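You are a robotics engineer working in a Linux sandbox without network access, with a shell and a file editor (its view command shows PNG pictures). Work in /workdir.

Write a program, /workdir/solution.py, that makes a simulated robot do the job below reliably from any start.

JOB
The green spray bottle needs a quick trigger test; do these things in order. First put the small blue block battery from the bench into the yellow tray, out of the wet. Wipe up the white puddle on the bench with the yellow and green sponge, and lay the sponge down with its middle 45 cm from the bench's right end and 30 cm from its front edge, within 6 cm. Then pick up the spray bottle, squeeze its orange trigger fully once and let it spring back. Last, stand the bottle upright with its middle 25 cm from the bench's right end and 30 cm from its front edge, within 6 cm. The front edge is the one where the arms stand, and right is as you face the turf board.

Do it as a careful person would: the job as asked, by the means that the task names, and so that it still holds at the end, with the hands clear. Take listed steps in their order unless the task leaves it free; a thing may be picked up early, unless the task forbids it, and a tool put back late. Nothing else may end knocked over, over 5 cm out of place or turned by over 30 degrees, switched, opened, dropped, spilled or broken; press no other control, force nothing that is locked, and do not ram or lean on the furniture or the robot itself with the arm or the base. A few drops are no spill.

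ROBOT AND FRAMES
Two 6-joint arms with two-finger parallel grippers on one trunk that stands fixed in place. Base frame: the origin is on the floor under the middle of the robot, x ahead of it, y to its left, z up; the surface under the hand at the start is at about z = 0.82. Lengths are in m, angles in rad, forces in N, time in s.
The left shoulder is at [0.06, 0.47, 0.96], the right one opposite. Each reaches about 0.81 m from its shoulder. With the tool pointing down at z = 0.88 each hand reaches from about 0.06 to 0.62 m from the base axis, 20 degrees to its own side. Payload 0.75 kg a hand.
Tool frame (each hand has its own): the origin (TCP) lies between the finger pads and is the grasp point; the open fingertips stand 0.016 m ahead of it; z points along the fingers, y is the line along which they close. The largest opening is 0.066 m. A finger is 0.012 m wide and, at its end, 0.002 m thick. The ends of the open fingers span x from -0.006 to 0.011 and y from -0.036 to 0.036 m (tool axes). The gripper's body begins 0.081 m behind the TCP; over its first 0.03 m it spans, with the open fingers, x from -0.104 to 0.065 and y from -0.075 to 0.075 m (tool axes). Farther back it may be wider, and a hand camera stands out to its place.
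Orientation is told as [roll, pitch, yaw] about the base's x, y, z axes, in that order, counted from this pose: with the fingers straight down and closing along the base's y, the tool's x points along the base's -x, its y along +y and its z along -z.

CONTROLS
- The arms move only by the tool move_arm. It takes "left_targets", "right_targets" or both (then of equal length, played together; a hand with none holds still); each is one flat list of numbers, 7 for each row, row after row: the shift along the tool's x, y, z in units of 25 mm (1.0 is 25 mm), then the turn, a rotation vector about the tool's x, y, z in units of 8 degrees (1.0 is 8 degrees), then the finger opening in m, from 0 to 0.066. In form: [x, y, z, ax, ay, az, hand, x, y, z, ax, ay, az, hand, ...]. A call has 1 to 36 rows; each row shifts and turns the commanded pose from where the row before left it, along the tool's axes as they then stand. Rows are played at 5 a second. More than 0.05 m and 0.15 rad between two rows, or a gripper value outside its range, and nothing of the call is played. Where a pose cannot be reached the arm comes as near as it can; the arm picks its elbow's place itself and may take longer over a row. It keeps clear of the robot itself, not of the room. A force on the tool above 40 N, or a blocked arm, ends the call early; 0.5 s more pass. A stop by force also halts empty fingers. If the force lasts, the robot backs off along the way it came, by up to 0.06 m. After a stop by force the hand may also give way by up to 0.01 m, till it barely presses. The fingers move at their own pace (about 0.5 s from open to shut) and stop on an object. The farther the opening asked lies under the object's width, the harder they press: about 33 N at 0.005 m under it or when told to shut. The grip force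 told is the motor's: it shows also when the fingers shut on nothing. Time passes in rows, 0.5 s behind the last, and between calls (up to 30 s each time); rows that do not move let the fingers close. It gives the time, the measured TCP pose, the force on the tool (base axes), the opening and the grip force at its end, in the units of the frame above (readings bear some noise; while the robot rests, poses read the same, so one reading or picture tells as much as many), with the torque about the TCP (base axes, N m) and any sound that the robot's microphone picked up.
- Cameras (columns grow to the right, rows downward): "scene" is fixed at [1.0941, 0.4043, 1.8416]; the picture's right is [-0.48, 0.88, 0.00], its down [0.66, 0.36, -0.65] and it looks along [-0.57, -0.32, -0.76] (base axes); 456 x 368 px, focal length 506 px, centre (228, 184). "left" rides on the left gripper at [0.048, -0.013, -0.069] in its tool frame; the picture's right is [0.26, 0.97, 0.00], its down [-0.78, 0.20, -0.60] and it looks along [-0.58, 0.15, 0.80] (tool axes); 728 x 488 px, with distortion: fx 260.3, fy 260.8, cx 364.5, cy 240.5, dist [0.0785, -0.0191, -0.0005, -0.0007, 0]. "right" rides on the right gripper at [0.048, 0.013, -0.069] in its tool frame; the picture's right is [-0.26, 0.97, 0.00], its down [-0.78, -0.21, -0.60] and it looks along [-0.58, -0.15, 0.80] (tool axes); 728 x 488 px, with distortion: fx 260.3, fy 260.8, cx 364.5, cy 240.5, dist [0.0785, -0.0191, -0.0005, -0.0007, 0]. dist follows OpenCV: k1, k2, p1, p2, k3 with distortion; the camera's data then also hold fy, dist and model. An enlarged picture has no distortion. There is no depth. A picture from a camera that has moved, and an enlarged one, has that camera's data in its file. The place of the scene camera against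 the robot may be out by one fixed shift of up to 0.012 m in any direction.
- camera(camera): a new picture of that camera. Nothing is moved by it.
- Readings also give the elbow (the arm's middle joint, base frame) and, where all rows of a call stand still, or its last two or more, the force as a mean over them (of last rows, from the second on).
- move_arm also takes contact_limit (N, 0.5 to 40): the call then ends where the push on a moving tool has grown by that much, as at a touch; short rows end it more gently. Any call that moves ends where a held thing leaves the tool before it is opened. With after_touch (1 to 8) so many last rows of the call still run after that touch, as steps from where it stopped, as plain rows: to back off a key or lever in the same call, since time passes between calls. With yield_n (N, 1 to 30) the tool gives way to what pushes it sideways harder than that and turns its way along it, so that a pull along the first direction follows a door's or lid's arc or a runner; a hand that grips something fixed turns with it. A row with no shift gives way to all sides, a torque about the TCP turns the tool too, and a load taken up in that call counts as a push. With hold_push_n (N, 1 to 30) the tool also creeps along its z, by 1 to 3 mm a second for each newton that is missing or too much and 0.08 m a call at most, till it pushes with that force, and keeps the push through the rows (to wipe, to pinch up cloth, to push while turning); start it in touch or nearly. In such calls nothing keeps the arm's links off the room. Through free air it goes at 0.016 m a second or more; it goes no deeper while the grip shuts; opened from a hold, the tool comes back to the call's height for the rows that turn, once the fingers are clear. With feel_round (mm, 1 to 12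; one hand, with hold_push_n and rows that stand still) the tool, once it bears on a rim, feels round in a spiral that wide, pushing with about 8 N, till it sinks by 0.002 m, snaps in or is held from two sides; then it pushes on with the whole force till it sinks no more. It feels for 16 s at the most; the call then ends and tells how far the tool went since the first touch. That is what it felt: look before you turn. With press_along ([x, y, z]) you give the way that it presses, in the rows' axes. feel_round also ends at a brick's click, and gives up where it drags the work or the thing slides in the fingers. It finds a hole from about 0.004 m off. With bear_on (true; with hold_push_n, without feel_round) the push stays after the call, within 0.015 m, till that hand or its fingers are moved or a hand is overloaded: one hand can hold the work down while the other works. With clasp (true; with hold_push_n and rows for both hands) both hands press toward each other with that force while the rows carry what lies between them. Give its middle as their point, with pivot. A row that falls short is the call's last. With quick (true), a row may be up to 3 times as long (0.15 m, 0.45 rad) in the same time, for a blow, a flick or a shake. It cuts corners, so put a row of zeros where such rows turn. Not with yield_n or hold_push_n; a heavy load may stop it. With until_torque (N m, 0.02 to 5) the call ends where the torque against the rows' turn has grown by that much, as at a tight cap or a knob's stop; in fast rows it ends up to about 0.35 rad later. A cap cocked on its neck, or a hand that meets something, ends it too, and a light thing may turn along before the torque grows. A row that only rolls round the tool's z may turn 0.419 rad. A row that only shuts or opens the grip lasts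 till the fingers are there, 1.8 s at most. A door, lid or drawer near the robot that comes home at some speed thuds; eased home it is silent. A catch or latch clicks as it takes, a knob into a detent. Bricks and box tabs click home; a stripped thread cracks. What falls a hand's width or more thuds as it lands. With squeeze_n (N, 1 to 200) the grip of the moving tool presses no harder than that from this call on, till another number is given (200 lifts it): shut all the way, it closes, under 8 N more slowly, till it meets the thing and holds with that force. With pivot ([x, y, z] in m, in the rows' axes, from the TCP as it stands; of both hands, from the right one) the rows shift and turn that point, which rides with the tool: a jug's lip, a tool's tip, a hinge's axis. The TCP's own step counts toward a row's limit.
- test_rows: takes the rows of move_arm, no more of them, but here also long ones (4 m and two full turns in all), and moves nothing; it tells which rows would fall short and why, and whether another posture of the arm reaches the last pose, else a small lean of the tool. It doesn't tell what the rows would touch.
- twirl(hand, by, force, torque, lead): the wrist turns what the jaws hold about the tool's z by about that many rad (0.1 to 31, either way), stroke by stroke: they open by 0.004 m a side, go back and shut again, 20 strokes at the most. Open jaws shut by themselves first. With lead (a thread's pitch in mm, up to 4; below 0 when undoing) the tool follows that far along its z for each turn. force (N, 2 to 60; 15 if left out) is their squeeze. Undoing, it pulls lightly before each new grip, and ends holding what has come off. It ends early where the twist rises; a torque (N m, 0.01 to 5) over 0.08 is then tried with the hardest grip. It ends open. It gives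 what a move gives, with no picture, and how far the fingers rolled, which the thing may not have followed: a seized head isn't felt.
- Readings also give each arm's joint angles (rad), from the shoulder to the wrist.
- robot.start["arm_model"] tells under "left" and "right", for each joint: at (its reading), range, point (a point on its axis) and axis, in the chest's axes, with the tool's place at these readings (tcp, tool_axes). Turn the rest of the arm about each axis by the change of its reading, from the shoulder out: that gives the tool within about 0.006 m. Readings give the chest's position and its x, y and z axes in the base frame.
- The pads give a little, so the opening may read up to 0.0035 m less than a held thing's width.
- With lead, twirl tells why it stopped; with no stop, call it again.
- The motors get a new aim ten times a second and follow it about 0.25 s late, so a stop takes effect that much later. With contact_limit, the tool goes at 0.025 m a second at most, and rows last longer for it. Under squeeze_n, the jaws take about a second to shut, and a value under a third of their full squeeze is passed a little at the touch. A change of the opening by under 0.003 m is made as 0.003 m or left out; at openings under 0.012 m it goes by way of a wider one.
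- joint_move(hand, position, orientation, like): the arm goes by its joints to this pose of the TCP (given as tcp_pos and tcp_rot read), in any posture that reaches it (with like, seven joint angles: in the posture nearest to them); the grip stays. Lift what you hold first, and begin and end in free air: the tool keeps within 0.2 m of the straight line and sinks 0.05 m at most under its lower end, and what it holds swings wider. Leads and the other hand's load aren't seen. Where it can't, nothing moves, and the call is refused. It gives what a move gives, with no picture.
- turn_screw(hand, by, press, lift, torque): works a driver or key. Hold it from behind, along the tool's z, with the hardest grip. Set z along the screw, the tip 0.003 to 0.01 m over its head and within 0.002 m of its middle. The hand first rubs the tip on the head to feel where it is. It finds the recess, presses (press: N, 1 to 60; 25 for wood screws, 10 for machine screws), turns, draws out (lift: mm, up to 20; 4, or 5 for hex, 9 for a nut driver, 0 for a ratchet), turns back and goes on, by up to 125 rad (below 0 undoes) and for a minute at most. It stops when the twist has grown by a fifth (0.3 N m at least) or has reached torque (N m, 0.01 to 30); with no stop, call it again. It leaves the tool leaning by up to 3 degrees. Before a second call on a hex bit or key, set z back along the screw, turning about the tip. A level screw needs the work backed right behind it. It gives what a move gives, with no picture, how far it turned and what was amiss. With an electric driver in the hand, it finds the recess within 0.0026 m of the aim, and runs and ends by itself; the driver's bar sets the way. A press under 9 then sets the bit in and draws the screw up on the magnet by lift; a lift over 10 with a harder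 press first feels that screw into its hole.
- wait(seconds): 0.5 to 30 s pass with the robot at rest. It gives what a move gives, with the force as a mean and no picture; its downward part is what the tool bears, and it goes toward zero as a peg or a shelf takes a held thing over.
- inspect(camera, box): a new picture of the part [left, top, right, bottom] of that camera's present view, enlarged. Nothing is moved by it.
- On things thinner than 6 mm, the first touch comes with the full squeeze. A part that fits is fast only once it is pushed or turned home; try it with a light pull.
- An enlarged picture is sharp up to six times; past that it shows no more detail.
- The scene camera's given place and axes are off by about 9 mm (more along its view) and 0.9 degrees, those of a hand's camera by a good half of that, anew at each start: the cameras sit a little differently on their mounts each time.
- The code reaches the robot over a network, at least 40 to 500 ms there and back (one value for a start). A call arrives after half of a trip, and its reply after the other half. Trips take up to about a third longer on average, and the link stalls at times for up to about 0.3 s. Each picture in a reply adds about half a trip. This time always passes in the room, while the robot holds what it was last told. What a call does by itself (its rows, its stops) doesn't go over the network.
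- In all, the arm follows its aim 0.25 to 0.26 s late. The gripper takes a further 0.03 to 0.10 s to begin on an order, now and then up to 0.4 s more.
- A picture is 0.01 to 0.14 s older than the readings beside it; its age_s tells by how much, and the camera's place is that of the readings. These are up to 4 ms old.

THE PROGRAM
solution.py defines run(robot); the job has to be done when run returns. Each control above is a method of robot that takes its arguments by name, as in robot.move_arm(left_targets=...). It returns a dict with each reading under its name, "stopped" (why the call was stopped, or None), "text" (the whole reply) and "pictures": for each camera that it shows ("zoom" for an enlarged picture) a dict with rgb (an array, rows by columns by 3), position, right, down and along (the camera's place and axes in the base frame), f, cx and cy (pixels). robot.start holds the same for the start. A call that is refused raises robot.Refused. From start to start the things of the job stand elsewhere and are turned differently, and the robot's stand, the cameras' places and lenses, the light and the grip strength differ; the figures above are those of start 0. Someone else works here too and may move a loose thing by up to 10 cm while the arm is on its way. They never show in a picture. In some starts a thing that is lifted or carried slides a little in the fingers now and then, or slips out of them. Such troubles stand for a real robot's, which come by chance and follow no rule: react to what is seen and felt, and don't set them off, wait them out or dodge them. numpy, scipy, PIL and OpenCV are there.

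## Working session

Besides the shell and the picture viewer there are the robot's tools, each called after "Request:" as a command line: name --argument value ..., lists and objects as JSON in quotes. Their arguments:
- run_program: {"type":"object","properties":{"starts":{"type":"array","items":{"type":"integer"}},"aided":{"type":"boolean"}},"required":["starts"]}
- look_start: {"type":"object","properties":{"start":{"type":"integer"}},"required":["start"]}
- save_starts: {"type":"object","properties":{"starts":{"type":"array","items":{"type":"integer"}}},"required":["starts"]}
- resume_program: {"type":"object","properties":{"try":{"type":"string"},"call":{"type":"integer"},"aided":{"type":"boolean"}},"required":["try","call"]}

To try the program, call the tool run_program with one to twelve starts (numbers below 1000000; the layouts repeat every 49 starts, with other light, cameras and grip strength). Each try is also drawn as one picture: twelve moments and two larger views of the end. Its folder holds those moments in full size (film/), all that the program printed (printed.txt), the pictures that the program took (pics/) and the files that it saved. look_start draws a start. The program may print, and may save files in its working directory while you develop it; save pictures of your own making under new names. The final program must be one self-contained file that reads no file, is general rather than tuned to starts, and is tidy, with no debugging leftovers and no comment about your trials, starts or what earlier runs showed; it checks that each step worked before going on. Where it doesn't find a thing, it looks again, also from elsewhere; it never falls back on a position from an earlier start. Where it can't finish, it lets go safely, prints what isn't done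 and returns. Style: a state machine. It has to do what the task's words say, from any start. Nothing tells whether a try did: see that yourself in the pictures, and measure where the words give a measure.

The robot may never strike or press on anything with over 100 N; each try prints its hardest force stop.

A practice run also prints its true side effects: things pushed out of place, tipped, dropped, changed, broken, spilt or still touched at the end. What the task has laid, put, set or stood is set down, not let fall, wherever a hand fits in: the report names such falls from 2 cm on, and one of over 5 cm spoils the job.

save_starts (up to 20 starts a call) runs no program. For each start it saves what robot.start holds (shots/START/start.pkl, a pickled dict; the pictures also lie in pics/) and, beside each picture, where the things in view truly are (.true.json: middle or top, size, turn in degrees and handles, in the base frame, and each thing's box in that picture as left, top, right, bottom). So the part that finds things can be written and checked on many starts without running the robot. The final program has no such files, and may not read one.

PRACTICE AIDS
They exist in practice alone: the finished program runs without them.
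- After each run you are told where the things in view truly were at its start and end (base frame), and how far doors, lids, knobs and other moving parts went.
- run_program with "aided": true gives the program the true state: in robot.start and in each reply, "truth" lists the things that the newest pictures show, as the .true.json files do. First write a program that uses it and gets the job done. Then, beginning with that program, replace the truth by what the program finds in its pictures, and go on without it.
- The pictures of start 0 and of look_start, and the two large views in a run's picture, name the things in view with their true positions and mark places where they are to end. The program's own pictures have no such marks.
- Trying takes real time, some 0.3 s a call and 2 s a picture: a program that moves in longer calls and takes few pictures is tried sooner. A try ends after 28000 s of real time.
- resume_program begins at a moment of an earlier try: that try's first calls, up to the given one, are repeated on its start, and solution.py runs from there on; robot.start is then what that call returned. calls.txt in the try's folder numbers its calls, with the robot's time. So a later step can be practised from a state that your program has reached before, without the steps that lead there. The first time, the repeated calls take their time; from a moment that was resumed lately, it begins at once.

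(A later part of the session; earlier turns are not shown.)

View /workdir/v/z.png

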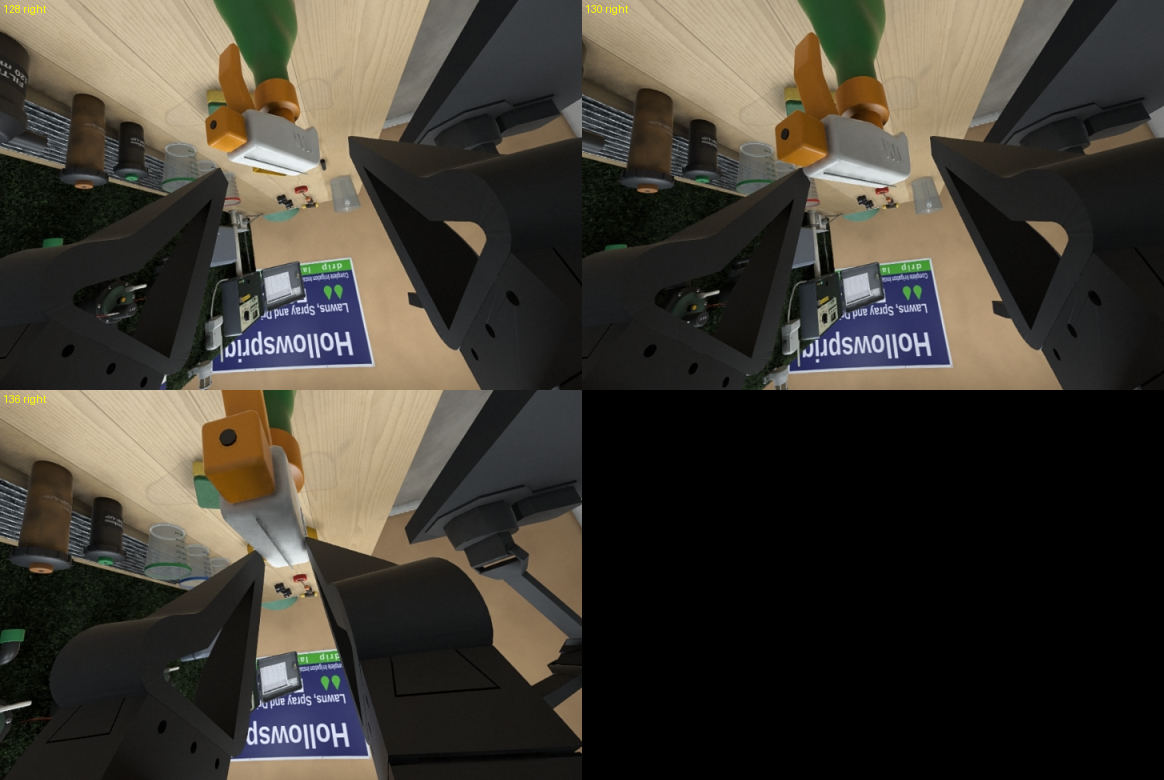

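```bash
cd /workdir && for s in 129 131; do n=$(grep -n "SETBACK" runs/022_start$s/log.txt | head -1 | cut -d: -f1); echo == $s; sed -n "$((n-12)),$((n))p" runs/022_start$s/log.txt | cut -c1-200; done; grep -h -E "^(battery|sponge|bottle|tray|wipe) plan|leave sponge True" runs/022*/log.txt | cut -c1-50 | awk '{printf "%s | ", $0} END {print ""}' | fold -w 220 | head -20
```

```text
== 129
  #20 camera {'camera': 'left'}
locate battery [ 0.585 -0.02 ] moved [ 0.98  -0.009] -0.606 score 11.3 err [3.6 1.1 1.2] [ 5.6 -5.5 -3.2]
  #21 36.6 l 10  [0.5774, -0.0154, 0.8463] F [-24.4, 17.9, 4.4] w 0.055 0.1 
  #22 38.3 l 4  [0.5791, -0.0163, 0.8429] F [-21.9, 17.1, 5.1] w 0.055 0.1 
  #23 39.7 l 3  [0.579, -0.0165, 0.8422] F [1.3, 0.3, 4.5] w 0.055 0.1 
  #24 41.3 l 3  [0.5785, -0.017, 0.842] F [1.4, -0.6, 4.7] w 0.025 33.0 
  #25 43.3 l 6  [0.5781, -0.0169, 0.8604] F [-3.5, 1.7, -9.8] w 0.025 33.0 
  #26 camera {'camera': 'left'}
in hand battery 0.951 [-1.7 -0.7 -3.2] [17.4 -1.9 17.3]
tray plan 50.6 [-0.009 -0.004  0.027] az-90 ln37
  #27 48.9 l 20  [0.4943, 0.3133, 0.9399] F [17.5, -2.7, -5.0] w 0.025 33.1 
  #28 camera {'camera': 'left'}
SETBACK stow_battery the tray is not in sight
== 131
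  #44 76.2 l 8  [0.3597, 0.2446, 0.8999] F [-1.0, 1.1, 5.6] w 0.066 0.0 
  #45 camera {'camera': 'left'}
locate sponge [0.382 0.248] moved [0.909 0.132] 0.155 score 11.9 err [0.9 1.  1.8] [ 3.3 -1.4 -2.9]
  #46 78.5 l 5  [0.3719, 0.2433, 0.8781] F [-7.6, 7.0, 4.0] w 0.066 0.1 
  #47 camera {'camera': 'left'}
locate sponge [0.383 0.248] moved [ 0.833 -0.148] 0.426 score 14.1 err [0.9 1.  1.6] [ 3.  -0.9 -2.9]
  #48 80.9 l 5  [0.373, 0.2413, 0.8675] F [0.3, 0.4, 5.4] w 0.066 0.0 
  #49 82.8 l 4  [0.3772, 0.248, 0.8729] F [8.2, -9.8, -6.0] w 0.066 0.1 
  #50 84.5 l 4  [0.3765, 0.2494, 0.8669] F [-1.2, 0.9, 4.1] w 0.066 0.0 
  #51 86.5 l 5  [0.3772, 0.2497, 0.8566] F [-0.6, -4.0, 7.7] w 0.066 0.2 
  #52 camera {'camera': 'left'}
sponge entry 0.839 [-1.1  4.   2.5] [-5.   0.7  0. ]
SETBACK pick_sponge a finger has come down on the sponge
battery plan left 82.0 az-8 ln40 | tray plan 36.8 [0.012 0.005 0.028] az-91 ln30 | sponge plan 10.1 az180 ln35 | wipe plan 4.2 110.0 [[0.466, 0.081], [0.354, 0.04] | bottle plan 64.0 az-0 ln10 | bottle plan 3.1 az-0 ln40
 | battery plan left 132.7 az180 ln50 | tray plan 34.7 [ 0.009 -0.003  0.033] az-150 ln30 | sponge plan 15.1 az180 ln40 | wipe plan 0.08 130.0 [[0.317, -0.102], [0.409, -0. | bottle plan 6.0 az-0 ln30 | battery plan left
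 65.5 az-172 ln35 | tray plan 32.5 [0.009 0.002 0.028] az-101 ln26 | sponge plan 3.3 az180 ln30 | wipe plan 0.028 120.0 [[0.405, 0.042], [0.307, -0. | bottle plan 6.5 az-0 ln30 | battery plan left 74.2 az-8 ln35 | tray p
lan 8.7 [ 0.006 -0.001  0.027] az1 ln33 | sponge plan 11.9 az-0 ln25 | wipe plan 0.008 -50.0 [[0.452, 0.112], [0.358, 0.0 | bottle plan 63.7 az180 ln10 | bottle plan 3.5 az-0 ln40 | battery plan left 128.1 az-164 ln45 | 
tray plan 37.7 [ 0.006 -0.002  0.027] az-104 ln36 | sponge plan 9.0 az180 ln30 | wipe plan 0.031 130.0 [[0.316, -0.05], [0.409, 0.0 | bottle plan 45.9 az-0 ln30 | battery plan left 40.8 az-172 ln35 | tray plan 29.8 [-0.0
12 -0.003  0.027] az-102 ln26 | sponge plan 3.0 az180 ln30 | wipe plan 0.0 120.0 [[0.26, -0.039], [0.362, 0.02] | bottle plan 97.4 az180 ln20 | battery plan left 158.5 az-106 ln45 | tray plan 67.5 [ 0.016 -0.007  0.03 ] 
az-76 ln36 | sponge plan 27.2 az-0 ln30 | wipe plan 20.0 -60.0 [[0.46, 0.044], [0.355, -0.01 | bottle plan 139.2 az180 ln20 | battery plan left 133.4 az-156 ln45 | tray plan 50.6 [-0.009 -0.004  0.027] az-90 ln37 | batte
ry plan left 19.7 az-0 ln20 | tray plan 6.5 [-0.006 -0.002  0.028] az-74 ln19 | sponge plan 20.5 az180 ln40 | wipe plan 0.079 130.0 [[0.451, 0.012], [0.356, -0. | bottle plan 22.8 az-0 ln30 | battery plan left 98.8 az-90
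 ln45 | tray plan 42.5 [-0.01  -0.004  0.027] az-89 ln35 | sponge plan 8.1 az180 ln30 | wipe plan 0.025 120.0 [[0.311, -0.043], [0.416, 0. | bottle plan 145.3 az180 ln20 | battery plan left 41.8 az180 ln35 | tray plan 36
.5 [0.011 0.002 0.029] az-88 ln26 | sponge plan 21.3 az180 ln40 | sponge plan 33.1 az180 ln40 | wipe plan 0.086 130.0 [[0.312, -0.105], [0.405, -0 | bottle plan 0.006 az-0 ln30 | battery plan left 94.9 az-156 ln40 | tray
 plan 29.7 [-0.011 -0.001  0.026] az-91 ln30 | battery plan left 50.6 az-172 ln35 | tray plan 32.3 [-0.009 -0.001  0.027] az-102 ln26 | sponge plan 17.4 az180 ln30 | wipe plan 3.6 110.0 [[0.351, 0.02], [0.466, 0.062] | b
ottle plan 177.1 az156 ln40 | bottle plan 39.3 az-0 ln40 | bottle plan 59.3 az-0 ln40 | bottle plan 79.3 az-0 ln40 | bottle plan 99.3 az-0 ln40 | bottle plan 119.3 az-0 ln40 | bottle plan 139.3 az-0 ln40 | bottle plan 15
9.2 az-0 ln40 | bottle plan 179.3 az-0 ln40 | battery plan right 71.2 az-8 ln40 | battery plan left 20.9 az-0 ln25 | tray plan 20.1 [-0.01  -0.003  0.025] az-15 ln23 | sponge plan 63.3 az180 ln40 | wipe plan 0.096 120.0 
[[0.31, -0.14], [0.413, -0.0 | bottle plan 25.2 az-0 ln30 | 
```

Request:
run_program --starts '[133,134,135,136,137,138,139,140,141,142,143,144]'

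```text
start 133: the program ran to its end; ended at 355 s after 200 calls; force stops 0; side effects: none; picture: runs/023_start133/film.png
truly, at the start (base frame, m): block battery middle [0.622, -0.123, 0.828], turned -119.0 degrees; samples tray middle [0.632, 0.274, 0.84], turned 143.0 degrees; sponge middle [0.352, 0.068, 0.836]; bench top top [0.665, 0.32, 0.82], turned -90.0 degrees; small spray bottle trigger middle [0.468, -0.169, 1.0], turned to -0.0 degrees (shut 0.0, open 20.0); small spray bottle middle [0.463, -0.2, 0.932], turned -99.0 degrees; barbed end stop middle [0.583, 0.274, 0.831], turned 133.0 degrees; pipe offcut middle [0.462, 0.4, 0.828], turned -90.0 degrees; barbed joiner middle [0.637, 0.23, 0.831], turned 151.0 degrees
truly, at the end (base frame, m): block battery middle [0.642, 0.267, 0.831], turned -126.0 degrees; samples tray middle [0.634, 0.273, 0.84], turned 143.0 degrees; sponge middle [0.575, 0.008, 0.836]; bench top top [0.665, 0.32, 0.82], turned -90.0 degrees; small spray bottle trigger middle [0.628, -0.187, 1.0], turned to -0.0 degrees (shut 0.0, open 20.0); small spray bottle middle [0.602, -0.203, 0.933], turned -150.0 degrees; pipe offcut middle [0.462, 0.4, 0.828], turned -90.0 degrees; measuring jug middle [0.41, 0.635, 0.892], turned -90.0 degrees; barbed end stop middle [0.585, 0.273, 0.831], turned 133.0 degrees
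truly, parts that move: small spray bottle trigger turns from 0 (shut) to 20 (open) degrees: -0 at the start, -0 to 20 on the way, -0 at the end; sprinkler riser with the brown nozzle slides from 0 (shut) to 80 (open) mm: -0 at the start, -0 to -0 on the way, -0 at the end; sprinkler riser with the green nozzle slides from 0 (shut) to 45 (open) mm: -0 at the start, -0 to -0 on the way, -0 at the end; blue tap lever turns from 0 (shut) to 90 (open) degrees: 0 at the start, 0 to 0 on the way, 0 at the end
pick_battery: the right arm has no free way

start 134: the program ran to its end; ended at 250 s after 155 calls; force stops 0; side effects: none; picture: runs/023_start134/film.png
truly, at the start (base frame, m): block battery middle [0.51, 0.029, 0.828], turned -37.0 degrees; samples tray middle [0.436, 0.256, 0.84], turned 11.0 degrees; sponge middle [0.254, 0.217, 0.836]; small spray bottle trigger middle [0.297, -0.246, 1.0], turned to -0.0 degrees (shut 0.0, open 20.0); small spray bottle middle [0.315, -0.27, 0.932], turned -53.0 degrees; barbed elbow middle [0.403, 0.226, 0.831], turned 11.0 degrees; barbed joiner middle [0.4, 0.282, 0.831], turned 19.0 degrees; barbed tee middle [0.468, 0.239, 0.831], turned 11.0 degrees; barbed end stop middle [0.469, 0.292, 0.831], turned 1.0 degrees; filter head middle [0.662, -0.13, 0.917], turned -90.0 degrees; pipe offcut middle [0.342, 0.45, 0.828], turned -90.0 degrees; filter bowl middle [0.662, -0.13, 0.861], turned -90.0 degrees; sprinkler cap with the brown nozzle middle [0.667, -0.035, 0.946], turned -90.0 degrees; catch cup middle [0.657, 0.14, 0.868], turned -90.0 degrees; sprinkler riser with the brown nozzle middle [0.667, -0.035, 0.9], slid to -0.0 (shut 0.0, open 0.08); sprinkler cap with the green nozzle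 middle [0.672, 0.035, 0.911], turned -90.0 degrees
truly, at the end (base frame, m): block battery middle [0.431, 0.242, 0.831], turned -93.0 degrees; samples tray middle [0.438, 0.254, 0.84], turned 11.0 degrees; sponge middle [0.492, 0.052, 0.836]; bench top top [0.565, 0.37, 0.82], turned -90.0 degrees; small spray bottle trigger middle [0.519, -0.144, 1.0], turned to -0.0 degrees (shut 0.0, open 20.0); small spray bottle middle [0.493, -0.159, 0.932], turned -150.0 degrees; barbed joiner middle [0.403, 0.28, 0.831], turned 19.0 degrees; barbed elbow middle [0.405, 0.224, 0.831], turned 13.0 degrees; barbed end stop middle [0.471, 0.29, 0.831], turned 1.0 degrees; barbed tee middle [0.476, 0.236, 0.831], turned 11.0 degrees
truly, parts that move: small spray bottle trigger turns from 0 (shut) to 20 (open) degrees: -0 at the start, -0 to 20 on the way, -0 at the end; sprinkler riser with the brown nozzle slides from 0 (shut) to 80 (open) mm: -0 at the start, -0 to -0 on the way, -0 at the end; sprinkler riser with the green nozzle slides from 0 (shut) to 45 (open) mm: -0 at the start, -0 to -0 on the way, -0 at the end

start 135: the program ran to its end; ended at 57 s after 35 calls; force stops 0; side effects: sponge was laid on the spill, not wiped over it; picture: runs/023_start135/film.png
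truly, at the start (base frame, m): block battery middle [0.662, -0.103, 0.828], turned -90.0 degrees; samples tray middle [0.485, 0.21, 0.84], turned -168.0 degrees; sponge middle [0.281, 0.056, 0.836]; bench top top [0.615, 0.27, 0.82], turned -90.0 degrees; small spray bottle trigger middle [0.31, -0.27, 1.0], turned to -0.0 degrees (shut 0.0, open 20.0); small spray bottle middle [0.283, -0.286, 0.932], turned -149.0 degrees; barbed end stop middle [0.453, 0.173, 0.831], turned -178.0 degrees; barbed tee middle [0.453, 0.227, 0.831], turned -168.0 degrees; barbed joiner middle [0.521, 0.185, 0.831], turned -160.0 degrees; barbed elbow middle [0.517, 0.24, 0.831], turned -168.0 degrees; pipe offcut middle [0.418, 0.35, 0.828], turned -90.0 degrees; filter head middle [0.738, -0.23, 0.917], turned -90.0 degrees; sprinkler cap with the brown nozzle middle [0.743, -0.135, 0.946], turned -90.0 degrees; sprinkler riser with the brown nozzle middle [0.743, -0.135, 0.9], slid to -0.0 (shut 0.0, open 0.08); filter bowl middle [0.738, -0.23, 0.861], turned -90.0 degrees; tall pop-up sprinkler middle [0.743, -0.135, 0.88], turned -90.0 degrees
truly, at the end (base frame, m): block battery middle [0.661, -0.104, 0.828], turned -90.0 degrees; samples tray middle [0.485, 0.21, 0.84], turned -168.0 degrees; sponge middle [0.281, 0.056, 0.836]; bench top top [0.615, 0.27, 0.82], turned -90.0 degrees; small spray bottle trigger middle [0.31, -0.27, 1.0], turned to -0.0 degrees (shut 0.0, open 20.0); small spray bottle middle [0.283, -0.286, 0.932], turned -149.0 degrees; measuring jug middle [0.36, 0.585, 0.892], turned -90.0 degrees; pipe offcut middle [0.418, 0.35, 0.828], turned -90.0 degrees; barbed tee middle [0.453, 0.227, 0.831], turned -168.0 degrees; barbed end stop middle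 [0.453, 0.173, 0.831], turned -178.0 degrees; barbed elbow middle [0.517, 0.24, 0.831], turned -168.0 degrees; barbed joiner middle [0.521, 0.185, 0.831], turned -160.0 degrees; insulating tape middle [0.545, 0.585, 0.829], turned -90.0 degrees
truly, parts that move: small spray bottle trigger turns from 0 (shut) to 20 (open) degrees: -0 at the start, -0 to -0 on the way, -0 at the end; sprinkler riser with the brown nozzle slides from 0 (shut) to 80 (open) mm: -0 at the start, -0 to -0 on the way, -0 at the end; sprinkler riser with the green nozzle slides from 0 (shut) to 45 (open) mm: -0 at the start, -0 to -0 on the way, -0 at the end
hand_on: no way was found to hand the battery on
put_by: no way was found to put the battery by
put_by: no way was found to put the battery by
put_by: no way was found to put the battery by
put_by: no way was found to put the battery by
put_by: no way was found to put the battery by
put_by: no way was found to put the battery by
put_by: no way was found to put the battery by
put_by: no way was found to put the battery by
put_by: no way was found to put the battery by
put_by: no way was found to put the battery by
not done: put the battery into the tray
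not done: wipe up the puddle
not done: lay the sponge in its place
not done: squeeze the trigger
not done: stand the bottle in its place

start 136: the program ran to its end; ended at 240 s after 147 calls; force stops 0; side effects: none; picture: runs/023_start136/film.png
truly, at the start (base frame, m): block battery middle [0.572, 0.024, 0.828], turned -111.0 degrees; samples tray middle [0.528, 0.319, 0.84], turned -61.0 degrees; sponge middle [0.343, 0.167, 0.836]; bench top top [0.615, 0.37, 0.82], turned -90.0 degrees; small spray bottle trigger middle [0.344, -0.305, 1.0], turned to -0.0 degrees (shut 0.0, open 20.0); small spray bottle middle [0.367, -0.286, 0.932], turned 40.0 degrees; barbed tee middle [0.522, 0.283, 0.831], turned -61.0 degrees; barbed elbow middle [0.49, 0.341, 0.831], turned -61.0 degrees; filter head middle [0.73, -0.13, 0.917], turned -90.0 degrees
truly, at the end (base frame, m): block battery middle [0.529, 0.326, 0.831], turned -119.0 degrees; samples tray middle [0.53, 0.318, 0.84], turned -61.0 degrees; sponge middle [0.546, 0.052, 0.836]; bench top top [0.615, 0.37, 0.82], turned -90.0 degrees; small spray bottle trigger middle [0.488, -0.184, 1.0], turned to -0.0 degrees (shut 0.0, open 20.0); small spray bottle middle [0.515, -0.168, 0.932], turned 30.0 degrees; pipe offcut middle [0.41, 0.45, 0.828], turned -90.0 degrees; barbed elbow middle [0.491, 0.34, 0.831], turned -61.0 degrees; measuring jug middle [0.36, 0.685, 0.892], turned -90.0 degrees; barbed tee middle [0.523, 0.282, 0.831], turned -61.0 degrees; barbed joiner middle [0.543, 0.36, 0.831], turned -53.0 degrees; barbed end stop middle [0.574, 0.298, 0.831], turned -71.0 degrees
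truly, parts that move: small spray bottle trigger turns from 0 (shut) to 20 (open) degrees: -0 at the start, -0 to 20 on the way, -0 at the end; sprinkler riser with the brown nozzle slides from 0 (shut) to 80 (open) mm: -0 at the start, -0 to -0 on the way, -0 at the end; sprinkler riser with the green nozzle slides from 0 (shut) to 45 (open) mm: -0 at the start, -0 to -0 on the way, -0 at the end

start 137: the program ran to its end; ended at 262 s after 172 calls; force stops 0; side effects: none; picture: runs/023_start137/film.png
truly, at the start (base frame, m): block battery middle [0.652, 0.078, 0.828], turned -82.0 degrees; samples tray middle [0.54, 0.339, 0.84], turned 0.0 degrees; sponge middle [0.333, 0.218, 0.836]; bench top top [0.665, 0.37, 0.82], turned -90.0 degrees; small spray bottle trigger middle [0.428, -0.183, 1.0], turned to -0.0 degrees (shut 0.0, open 20.0); small spray bottle middle [0.448, -0.16, 0.932], turned 49.0 degrees; barbed elbow middle [0.502, 0.316, 0.831], turned 0.0 degrees; barbed joiner middle [0.51, 0.371, 0.831], turned 8.0 degrees; barbed tee middle [0.568, 0.316, 0.831], turned 0.0 degrees; pipe offcut middle [0.418, 0.45, 0.828], turned -90.0 degrees; barbed end stop middle [0.579, 0.368, 0.831], turned -10.0 degrees; catch cup middle [0.743, 0.24, 0.868], turned -90.0 degrees; catch cup middle [0.733, 0.14, 0.868], turned -90.0 degrees; catch cup middle [0.738, 0.34, 0.868], turned -90.0 degrees; filter head middle [0.738, -0.13, 0.917], turned -90.0 degrees; sprinkler cap with the brown nozzle middle [0.743, -0.035, 0.946], turned -90.0 degrees
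truly, at the end (base frame, m): block battery middle [0.532, 0.334, 0.831], turned -166.0 degrees; samples tray middle [0.54, 0.339, 0.84], turned 0.0 degrees; sponge middle [0.579, 0.061, 0.836]; bench top top [0.665, 0.37, 0.82], turned -90.0 degrees; small spray bottle trigger middle [0.557, -0.168, 1.0], turned to -0.0 degrees (shut 0.0, open 20.0); small spray bottle middle [0.583, -0.153, 0.932], turned 30.0 degrees; pipe offcut middle [0.418, 0.45, 0.828], turned -90.0 degrees; barbed joiner middle [0.511, 0.371, 0.831], turned 8.0 degrees; barbed elbow middle [0.502, 0.316, 0.831], turned 0.0 degrees; measuring jug middle [0.41, 0.685, 0.892], turned -90.0 degrees; barbed tee middle [0.569, 0.315, 0.831], turned 0.0 degrees; barbed end stop middle [0.58, 0.368, 0.831], turned -10.0 degrees
truly, parts that move: small spray bottle trigger turns from 0 (shut) to 20 (open) degrees: -0 at the start, -0 to 20 on the way, -0 at the end; sprinkler riser with the brown nozzle slides from 0 (shut) to 80 (open) mm: -0 at the start, -0 to -0 on the way, -0 at the end; sprinkler riser with the green nozzle slides from 0 (shut) to 45 (open) mm: -0 at the start, -0 to -0 on the way, -0 at the end

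start 138: the program ran to its end; ended at 250 s after 151 calls; force stops 0; side effects: none; picture: runs/023_start138/film.png
truly, at the start (base frame, m): block battery middle [0.63, 0.123, 0.828], turned -41.0 degrees; samples tray middle [0.565, 0.366, 0.84], turned 76.0 degrees; sponge middle [0.435, 0.182, 0.836]; bench top top [0.615, 0.42, 0.82], turned -90.0 degrees; small spray bottle trigger middle [0.323, -0.112, 1.0], turned to -0.0 degrees (shut 0.0, open 20.0); small spray bottle middle [0.294, -0.102, 0.933], turned 165.0 degrees; barbed joiner middle [0.527, 0.345, 0.831], turned 84.0 degrees; barbed elbow middle [0.578, 0.324, 0.831], turned 76.0 degrees; barbed end stop middle [0.546, 0.411, 0.831], turned 66.0 degrees; pipe offcut middle [0.412, 0.5, 0.828], turned -90.0 degrees; filter head middle [0.732, -0.08, 0.917], turned -90.0 degrees; barbed tee middle [0.594, 0.388, 0.831], turned 76.0 degrees; sprinkler cap with the brown nozzle middle [0.737, 0.015, 0.946], turned -90.0 degrees; filter bowl middle [0.732, -0.08, 0.861], turned -90.0 degrees; sprinkler riser with the brown nozzle middle [0.737, 0.015, 0.9], slid to -0.0 (shut 0.0, open 0.08); catch cup middle [0.727, 0.19, 0.868], turned -90.0 degrees
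truly, at the end (base frame, m): block battery middle [0.565, 0.359, 0.831], turned -14.0 degrees; samples tray middle [0.566, 0.366, 0.84], turned 76.0 degrees; sponge middle [0.542, 0.096, 0.836]; bench top top [0.615, 0.42, 0.82], turned -90.0 degrees; small spray bottle trigger middle [0.574, -0.084, 1.0], turned to -0.0 degrees (shut 0.0, open 20.0); small spray bottle middle [0.552, -0.105, 0.932], turned -136.0 degrees; pipe offcut middle [0.412, 0.5, 0.828], turned -90.0 degrees; barbed joiner middle [0.528, 0.345, 0.831], turned 84.0 degrees; barbed end stop middle [0.547, 0.411, 0.831], turned 66.0 degrees; measuring jug middle [0.36, 0.735, 0.892], turned -90.0 degrees; barbed elbow middle [0.579, 0.324, 0.831], turned 76.0 degrees; barbed tee middle [0.597, 0.391, 0.831], turned 64.0 degrees
truly, parts that move: small spray bottle trigger turns from 0 (shut) to 20 (open) degrees: -0 at the start, -0 to 20 on the way, -0 at the end; sprinkler riser with the brown nozzle slides from 0 (shut) to 80 (open) mm: -0 at the start, -0 to -0 on the way, -0 at the end; sprinkler riser with the green nozzle slides from 0 (shut) to 45 (open) mm: -0 at the start, -0 to -0 on the way, -0 at the end; drip line bleed lever turns from 0 (shut) to 90 (open) degrees: 0 at the start, 0 to 0 on the way, 0 at the end; blue tap lever turns from 0 (shut) to 90 (open) degrees: 0 at the start, 0 to 0 on the way, 0 at the end

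start 139: the program ran to its end; ended at 267 s after 158 calls; force stops 0; side effects: none; picture: runs/023_start139/film.png
truly, at the start (base frame, m): block battery middle [0.543, -0.025, 0.828], turned -167.0 degrees; samples tray middle [0.62, 0.257, 0.84], turned -73.0 degrees; sponge middle [0.467, 0.235, 0.836]; bench top top [0.665, 0.37, 0.82], turned -90.0 degrees; small spray bottle trigger middle [0.41, -0.098, 1.0], turned to -0.0 degrees (shut 0.0, open 20.0); small spray bottle middle [0.415, -0.129, 0.932], turned -81.0 degrees; barbed tee middle [0.606, 0.223, 0.831], turned -73.0 degrees; barbed elbow middle [0.587, 0.286, 0.831], turned -73.0 degrees; pipe offcut middle [0.468, 0.45, 0.828], turned -90.0 degrees; barbed end stop middle [0.66, 0.229, 0.831], turned -83.0 degrees; barbed joiner middle [0.642, 0.295, 0.831], turned -65.0 degrees
truly, at the end (base frame, m): block battery middle [0.617, 0.259, 0.831], turned -160.0 degrees; samples tray middle [0.62, 0.257, 0.84], turned -73.0 degrees; sponge middle [0.584, 0.043, 0.836]; bench top top [0.665, 0.37, 0.82], turned -90.0 degrees; small spray bottle trigger middle [0.621, -0.118, 1.0], turned to -0.0 degrees (shut 0.0, open 20.0); small spray bottle middle [0.595, -0.135, 0.932], turned -148.0 degrees; pipe offcut middle [0.468, 0.45, 0.828], turned -90.0 degrees; measuring jug middle [0.41, 0.685, 0.892], turned -90.0 degrees; barbed elbow middle [0.587, 0.286, 0.831], turned -73.0 degrees
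truly, parts that move: small spray bottle trigger turns from 0 (shut) to 20 (open) degrees: -0 at the start, -0 to 20 on the way, -0 at the end; sprinkler riser with the green nozzle slides from 0 (shut) to 45 (open) mm: -0 at the start, -0 to -0 on the way, -0 at the end; sprinkler riser with the brown nozzle slides from 0 (shut) to 80 (open) mm: -0 at the start, -0 to -0 on the way, -0 at the end; drip line bleed lever turns from 0 (shut) to 90 (open) degrees: 0 at the start, 0 to 0 on the way, 0 at the end; blue tap lever turns from 0 (shut) to 90 (open) degrees: 0 at the start, 0 to 0 on the way, 0 at the end

start 140: the program ran to its end; ended at 316 s after 178 calls; force stops 0; side effects: none; picture: runs/023_start140/film.png
truly, at the start (base frame, m): block battery middle [0.537, -0.038, 0.828], turned -6.0 degrees; samples tray middle [0.485, 0.157, 0.84], turned 106.0 degrees; sponge middle [0.321, 0.133, 0.836]; small spray bottle trigger middle [0.392, -0.209, 1.0], turned to -0.0 degrees (shut 0.0, open 20.0); small spray bottle middle [0.394, -0.178, 0.932], turned 87.0 degrees; barbed joiner middle [0.462, 0.12, 0.831], turned 114.0 degrees; barbed end stop middle [0.446, 0.187, 0.831], turned 96.0 degrees; barbed elbow middle [0.517, 0.127, 0.831], turned 105.0 degrees; barbed tee middle [0.5, 0.19, 0.831], turned 106.0 degrees; catch cup middle [0.661, 0.09, 0.868], turned -90.0 degrees; sprinkler cap with the brown nozzle middle [0.671, -0.085, 0.946], turned -90.0 degrees; filter head middle [0.666, -0.18, 0.917], turned -90.0 degrees; sprinkler cap with the green nozzle middle [0.676, -0.015, 0.911], turned -90.0 degrees; pipe offcut middle [0.346, 0.4, 0.828], turned -90.0 degrees; sprinkler riser with the brown nozzle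 middle [0.671, -0.085, 0.9], slid to -0.0 (shut 0.0, open 0.08); sprinkler riser with the green nozzle middle [0.676, -0.015, 0.882], slid to -0.0 (shut 0.0, open 0.045)
truly, at the end (base frame, m): block battery middle [0.488, 0.149, 0.831], turned -163.0 degrees; samples tray middle [0.485, 0.157, 0.84], turned 106.0 degrees; sponge middle [0.486, -0.011, 0.836]; bench top top [0.565, 0.32, 0.82], turned -90.0 degrees; small spray bottle trigger middle [0.461, -0.222, 1.0], turned to -0.0 degrees (shut 0.0, open 20.0); small spray bottle middle [0.488, -0.206, 0.932], turned 31.0 degrees; pipe offcut middle [0.346, 0.4, 0.828], turned -90.0 degrees; barbed end stop middle [0.446, 0.186, 0.831], turned 96.0 degrees; barbed tee middle [0.5, 0.19, 0.831], turned 106.0 degrees; barbed joiner middle [0.462, 0.119, 0.831], turned 114.0 degrees
truly, parts that move: small spray bottle trigger turns from 0 (shut) to 20 (open) degrees: -0 at the start, -0 to 20 on the way, -0 at the end; sprinkler riser with the brown nozzle slides from 0 (shut) to 80 (open) mm: -0 at the start, -0 to -0 on the way, -0 at the end; sprinkler riser with the green nozzle slides from 0 (shut) to 45 (open) mm: -0 at the start, -0 to -0 on the way, -0 at the end; station one bleed lever turns from 0 (shut) to 90 (open) degrees: 0 at the start, 0 to 0 on the way, 0 at the end; blue tap lever turns from 0 (shut) to 90 (open) degrees: 0 at the start, 0 to 0 on the way, 0 at the end; drip line bleed lever turns from 0 (shut) to 90 (open) degrees: 0 at the start, 0 to 0 on the way, 0 at the end; station five diaphragm stem slides from 0 (shut) to 6 (open) mm: -0 at the start, -0 to -0 on the way, -0 at the end

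start 141: the program ran to its end; ended at 267 s after 154 calls; force stops 0; side effects: none; picture: runs/023_start141/film.png
truly, at the start (base frame, m): block battery middle [0.492, -0.047, 0.828], turned -166.0 degrees; samples tray middle [0.486, 0.342, 0.84], turned -116.0 degrees; sponge middle [0.294, 0.192, 0.836]; bench top top [0.615, 0.37, 0.82], turned -90.0 degrees; small spray bottle trigger middle [0.282, -0.226, 1.0], turned to -0.0 degrees (shut 0.0, open 20.0); small spray bottle middle [0.309, -0.24, 0.932], turned -28.0 degrees; barbed end stop middle [0.496, 0.294, 0.831], turned -126.0 degrees; barbed tee middle [0.453, 0.327, 0.831], turned -116.0 degrees; barbed joiner middle [0.528, 0.355, 0.831], turned -108.0 degrees; barbed elbow middle [0.482, 0.386, 0.831], turned -116.0 degrees; catch cup middle [0.68, 0.14, 0.868], turned -90.0 degrees; sprinkler cap with the green nozzle middle [0.695, 0.035, 0.911], turned -90.0 degrees; filter head middle [0.685, -0.13, 0.917], turned -90.0 degrees; sprinkler cap with the brown nozzle middle [0.69, -0.035, 0.946], turned -90.0 degrees; pipe offcut middle [0.365, 0.45, 0.828], turned -90.0 degrees; sprinkler riser with the green nozzle middle [0.695, 0.035, 0.882], slid to -0.0 (shut 0.0, open 0.045)
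truly, at the end (base frame, m): block battery middle [0.499, 0.352, 0.831], turned -114.0 degrees; samples tray middle [0.492, 0.342, 0.84], turned -116.0 degrees; sponge middle [0.554, 0.079, 0.836]; bench top top [0.615, 0.37, 0.82], turned -90.0 degrees; small spray bottle trigger middle [0.561, -0.147, 1.001], turned to -0.0 degrees (shut 0.0, open 20.0); small spray bottle middle [0.535, -0.162, 0.933], turned -151.0 degrees; pipe offcut middle [0.365, 0.45, 0.828], turned -90.0 degrees; barbed tee middle [0.459, 0.327, 0.831], turned -116.0 degrees; barbed elbow middle [0.488, 0.386, 0.831], turned -116.0 degrees; barbed end stop middle [0.502, 0.294, 0.831], turned -126.0 degrees; measuring jug middle [0.36, 0.685, 0.892], turned -90.0 degrees; barbed joiner middle [0.534, 0.355, 0.831], turned -108.0 degrees
truly, parts that move: small spray bottle trigger turns from 0 (shut) to 20 (open) degrees: -0 at the start, -0 to 20 on the way, -0 at the end; sprinkler riser with the green nozzle slides from 0 (shut) to 45 (open) mm: -0 at the start, -0 to -0 on the way, -0 at the end; sprinkler riser with the brown nozzle slides from 0 (shut) to 80 (open) mm: -0 at the start, -0 to -0 on the way, -0 at the end

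start 142: the program ran to its end; ended at 293 s after 153 calls; force stops 0; side effects: none; picture: runs/023_start142/film.png
truly, at the start (base frame, m): block battery middle [0.565, 0.111, 0.828], turned -42.0 degrees; samples tray middle [0.547, 0.285, 0.84], turned 82.0 degrees; sponge middle [0.399, 0.221, 0.836]; bench top top [0.565, 0.37, 0.82], turned -90.0 degrees; small spray bottle trigger middle [0.239, -0.221, 1.0], turned to -0.0 degrees (shut 0.0, open 20.0); small spray bottle middle [0.268, -0.23, 0.932], turned -18.0 degrees; barbed joiner middle [0.511, 0.259, 0.831], turned 90.0 degrees; barbed elbow middle [0.565, 0.244, 0.831], turned 82.0 degrees; barbed end stop middle [0.523, 0.327, 0.831], turned 72.0 degrees; pipe offcut middle [0.366, 0.45, 0.828], turned -90.0 degrees; barbed tee middle [0.573, 0.31, 0.831], turned 82.0 degrees; catch cup middle [0.681, 0.14, 0.868], turned -90.0 degrees; sprinkler cap with the green nozzle middle [0.696, 0.035, 0.911], turned -90.0 degrees; catch cup middle [0.691, 0.24, 0.868], turned -90.0 degrees; sprinkler cap with the brown nozzle middle [0.691, -0.035, 0.946], turned -90.0 degrees; sprinkler riser with the green nozzle middle [0.696, 0.035, 0.882], slid to -0.0 (shut 0.0, open 0.045)
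truly, at the end (base frame, m): block battery middle [0.543, 0.272, 0.831], turned -22.0 degrees; samples tray middle [0.548, 0.285, 0.84], turned 83.0 degrees; sponge middle [0.489, 0.048, 0.836]; bench top top [0.565, 0.37, 0.82], turned -90.0 degrees; small spray bottle trigger middle [0.524, -0.144, 1.0], turned to -0.0 degrees (shut 0.0, open 20.0); small spray bottle middle [0.497, -0.159, 0.932], turned -150.0 degrees; pipe offcut middle [0.366, 0.45, 0.828], turned -90.0 degrees; barbed end stop middle [0.523, 0.327, 0.831], turned 73.0 degrees; barbed joiner middle [0.512, 0.259, 0.831], turned 91.0 degrees; barbed tee middle [0.574, 0.31, 0.831], turned 81.0 degrees; barbed elbow middle [0.564, 0.243, 0.831], turned 90.0 degrees
truly, parts that move: small spray bottle trigger turns from 0 (shut) to 20 (open) degrees: -0 at the start, -0 to 20 on the way, -0 at the end; sprinkler riser with the green nozzle slides from 0 (shut) to 45 (open) mm: -0 at the start, -0 to -0 on the way, -0 at the end; sprinkler riser with the brown nozzle slides from 0 (shut) to 80 (open) mm: -0 at the start, -0 to -0 on the way, -0 at the end; drip line bleed lever turns from 0 (shut) to 90 (open) degrees: 0 at the start, 0 to 0 on the way, 0 at the end; blue tap lever turns from 0 (shut) to 90 (open) degrees: 0 at the start, 0 to 0 on the way, 0 at the end

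start 143: the program ran to its end; ended at 260 s after 144 calls; force stops 0; side effects: none; picture: runs/023_start143/film.png
truly, at the start (base frame, m): block battery middle [0.543, 0.081, 0.828], turned 1.0 degrees; samples tray middle [0.54, 0.35, 0.84], turned 124.0 degrees; sponge middle [0.347, 0.17, 0.836]; bench top top [0.615, 0.37, 0.82], turned -90.0 degrees; small spray bottle trigger middle [0.374, -0.137, 1.0], turned to -0.0 degrees (shut 0.0, open 20.0); small spray bottle middle [0.397, -0.118, 0.932], turned 40.0 degrees; barbed joiner middle [0.53, 0.307, 0.831], turned 132.0 degrees; filter head middle [0.7, -0.13, 0.917], turned -90.0 degrees; barbed end stop middle [0.494, 0.366, 0.831], turned 114.0 degrees; sprinkler cap with the brown nozzle middle [0.705, -0.035, 0.946], turned -90.0 degrees; pipe offcut middle [0.38, 0.45, 0.828], turned -90.0 degrees; sprinkler riser with the brown nozzle middle [0.705, -0.035, 0.9], slid to -0.0 (shut 0.0, open 0.08); filter bowl middle [0.7, -0.13, 0.861], turned -90.0 degrees; tall pop-up sprinkler middle [0.705, -0.035, 0.88], turned -90.0 degrees; barbed elbow middle [0.58, 0.331, 0.831], turned 124.0 degrees; barbed tee middle [0.543, 0.386, 0.831], turned 124.0 degrees
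truly, at the end (base frame, m): block battery middle [0.547, 0.34, 0.831], turned 123.0 degrees; samples tray middle [0.542, 0.349, 0.84], turned 124.0 degrees; sponge middle [0.535, 0.048, 0.836]; bench top top [0.615, 0.37, 0.82], turned -90.0 degrees; small spray bottle trigger middle [0.485, -0.183, 1.0], turned to -0.0 degrees (shut 0.0, open 20.0); small spray bottle middle [0.512, -0.168, 0.932], turned 30.0 degrees; pipe offcut middle [0.38, 0.45, 0.828], turned -90.0 degrees; barbed end stop middle [0.496, 0.365, 0.831], turned 114.0 degrees; barbed joiner middle [0.532, 0.306, 0.831], turned 132.0 degrees; barbed tee middle [0.545, 0.385, 0.831], turned 124.0 degrees; barbed elbow middle [0.582, 0.33, 0.831], turned 124.0 degrees
truly, parts that move: small spray bottle trigger turns from 0 (shut) to 20 (open) degrees: -0 at the start, -0 to 20 on the way, -0 at the end; sprinkler riser with the brown nozzle slides from 0 (shut) to 80 (open) mm: -0 at the start, -0 to -0 on the way, -0 at the end; sprinkler riser with the green nozzle slides from 0 (shut) to 45 (open) mm: -0 at the start, -0 to -0 on the way, -0 at the end

start 144: the simulator could not run this start; take another
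```

```bash
cd /workdir && grep -v "^  #.*camera" runs/023_start135/log.txt | cut -c1-330 | head -42; n=$(grep -n "SETBACK" runs/023_start133/log.txt | head -1 | cut -d: -f1); echo == 133; sed -n "$((n-5)),$((n+3))p" runs/023_start133/log.txt | cut -c1-300
```

```text
  #1 2.3 l 8  [0.2843, 0.0594, 1.1128] F [-14.0, 24.9, -17.9] w 0.066 0.1 
  #2 4.5 r 8  [0.3472, -0.2318, 1.1206] F [-11.1, -9.3, -12.6] w 0.066 0.1 
  #3 7.4 l 12  [0.2684, 0.3968, 1.1197] F [9.3, -3.9, 10.7] w 0.066 0.1 
  #4 9.2 r 6  [0.2489, -0.332, 1.0971] F [8.4, 8.7, 8.5] w 0.066 0.1 
  #6 11.6 r 8  [0.43, -0.2227, 1.1276] F [-17.1, -9.5, -14.0] w 0.066 0.1 
  #8 13.4 r 5  [0.3103, -0.1422, 1.1193] F [13.0, 15.9, 10.7] w 0.066 0.0 
  #10 16.0 r 9  [0.2707, -0.397, 1.1195] F [10.1, 4.2, 7.4] w 0.066 0.1 
  #11 18.0 l 7  [0.2579, 0.2034, 1.1039] F [-7.6, 11.1, -10.8] w 0.066 0.0 
  #13 20.4 l 8  [0.4517, 0.2856, 1.084] F [-16.0, 6.2, -8.6] w 0.066 0.1 
survey {'battery': [0.667, -0.098, -0.789], 'tray': [0.489, 0.215, -168.383], 'sponge': [0.283, 0.062, 15.171], 'bottle': [0.274, -0.284, 31.799]} [3, 3, 3, 1] 0.238 -0.498 (735, [0.381, -0.095]) [[0.0029, -3.0, -1.1, 3.8, True], [0.0052, -0.5, -0.7, -1.6, True]]
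  #15 22.2 l 5  [0.4942, 0.235, 0.9562] F [-19.1, 11.1, -6.0] w 0.066 0.1 
locate tray [0.486 0.213] moved [-2.8 -1.9] 0.325 score 11.3 err [-0.6  1.1  4.4] [-0.9 -1.  -1.6]
battery plan right 206.3 az66 ln50
  #17 25.3 l 11  [0.2744, 0.3969, 1.1141] F [8.4, -4.9, 6.7] w 0.066 0.2 
  #18 29.3 r 17  [0.6374, -0.1512, 0.9097] F [-23.1, -6.8, 1.3] w 0.066 0.0 
locate battery [ 0.668 -0.106] moved [ 1.6 -8.2] -2.5 score 9.1 err [ 0.8 -1.2 -2.4] [-2.6 -1.4  3.8]
  #20 31.6 r 8  [0.6611, -0.123, 0.875] F [-25.2, -11.0, 3.4] w 0.066 0.1 
locate battery [ 0.668 -0.107] moved [-0.21  -0.727] 0.824 score 10.5 err [ 0.8 -1.2 -4.8] [-2.3 -2.1  3.8]
  #22 34.3 r 9  [0.6647, -0.1096, 0.8501] F [-28.7, -11.3, 5.2] w 0.066 0.0 
  #23 35.4 r 3  [0.666, -0.1107, 0.8491] F [-9.7, -3.1, 3.2] w 0.066 0.0 
  #24 36.5 r 3  [0.664, -0.1125, 0.8442] F [1.4, 1.5, -5.3] w 0.066 0.1 
  #25 37.9 r 3  [0.6628, -0.1121, 0.8443] F [14.5, 5.7, 0.6] w 0.052 31.4 
  #26 39.6 r 6  [0.6621, -0.1134, 0.8536] F [-1.1, 0.0, -9.8] w 0.052 31.4 
in hand battery 1.0 [-1.   1.8 -1.2] [ 0.834  0.598 -0.118]
SETBACK hand_on no way was found to hand the battery on
SETBACK put_by no way was found to put the battery by
SETBACK put_by no way was found to put the battery by
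SETBACK put_by no way was found to put the battery by
SETBACK put_by no way was found to put the battery by
SETBACK put_by no way was found to put the battery by
SETBACK put_by no way was found to put the battery by
SETBACK put_by no way was found to put the battery by
SETBACK put_by no way was found to put the battery by
SETBACK put_by no way was found to put the battery by
SETBACK put_by no way was found to put the battery by
  #28 44.3 r 3  [0.6622, -0.1129, 0.8579] F [-7.5, -1.8, -5.8] w 0.052 32.1 
  #29 45.8 r 5  [0.6619, -0.1136, 0.8508] F [8.4, 1.9, 4.4] w 0.052 32.0 
  #30 47.4 r 5  [0.6615, -0.1141, 0.8445] F [-15.4, -7.0, 5.8] w 0.052 31.9 
  #31 48.9 r 5  [0.6629, -0.1133, 0.8442] F [-18.1, -7.3, 8.2] w 0.052 31.8 
  #32 49.7 r 1  [0.663, -0.1133, 0.8442] F [-8.2, -3.9, 4.6] w 0.052 32.3 
  #33 51.0 r 3  [0.665, -0.1152, 0.844] F [-17.1, -6.8, 5.1] w 0.066 0.6 
  #34 53.0 r 7  [0.6574, -0.1317, 0.8875] F [28.7, 11.6, -6.8] w 0.066 0.0 
== 133
  #18 38.4 r 22  [0.5698, -0.109, 0.9059] F [-19.6, -20.7, 0.6] w 0.051 0.1 
  #19 camera {'camera': 'right'}
locate battery [ 0.654 -0.147] moved [ 26.2 -19.8] -1.5 score 7.5 err [-1.9  2.7 -1. ] [ 3.4 -0.1 -0.1]
  #20 40.3 r 4  [0.5507, -0.1036, 0.9271] F [0.4, -1.2, -7.4] w 0.051 0.0 
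battery plan right 101.4 az-90 ln50
SETBACK pick_battery the right arm has no free way
  #21 43.4 r 7  [0.5337, -0.0932, 0.9654] F [-2.4, -4.1, -9.4] w 0.066 0.1 
  #22 48.0 r 18  [0.2746, -0.4003, 1.1211] F [7.4, 4.2, 6.7] w 0.066 0.1 
  #23 49.7 r 5  [0.2442, -0.3398, 1.0968] F [-6.2, -6.9, -10.3] w 0.066 0.1 
```

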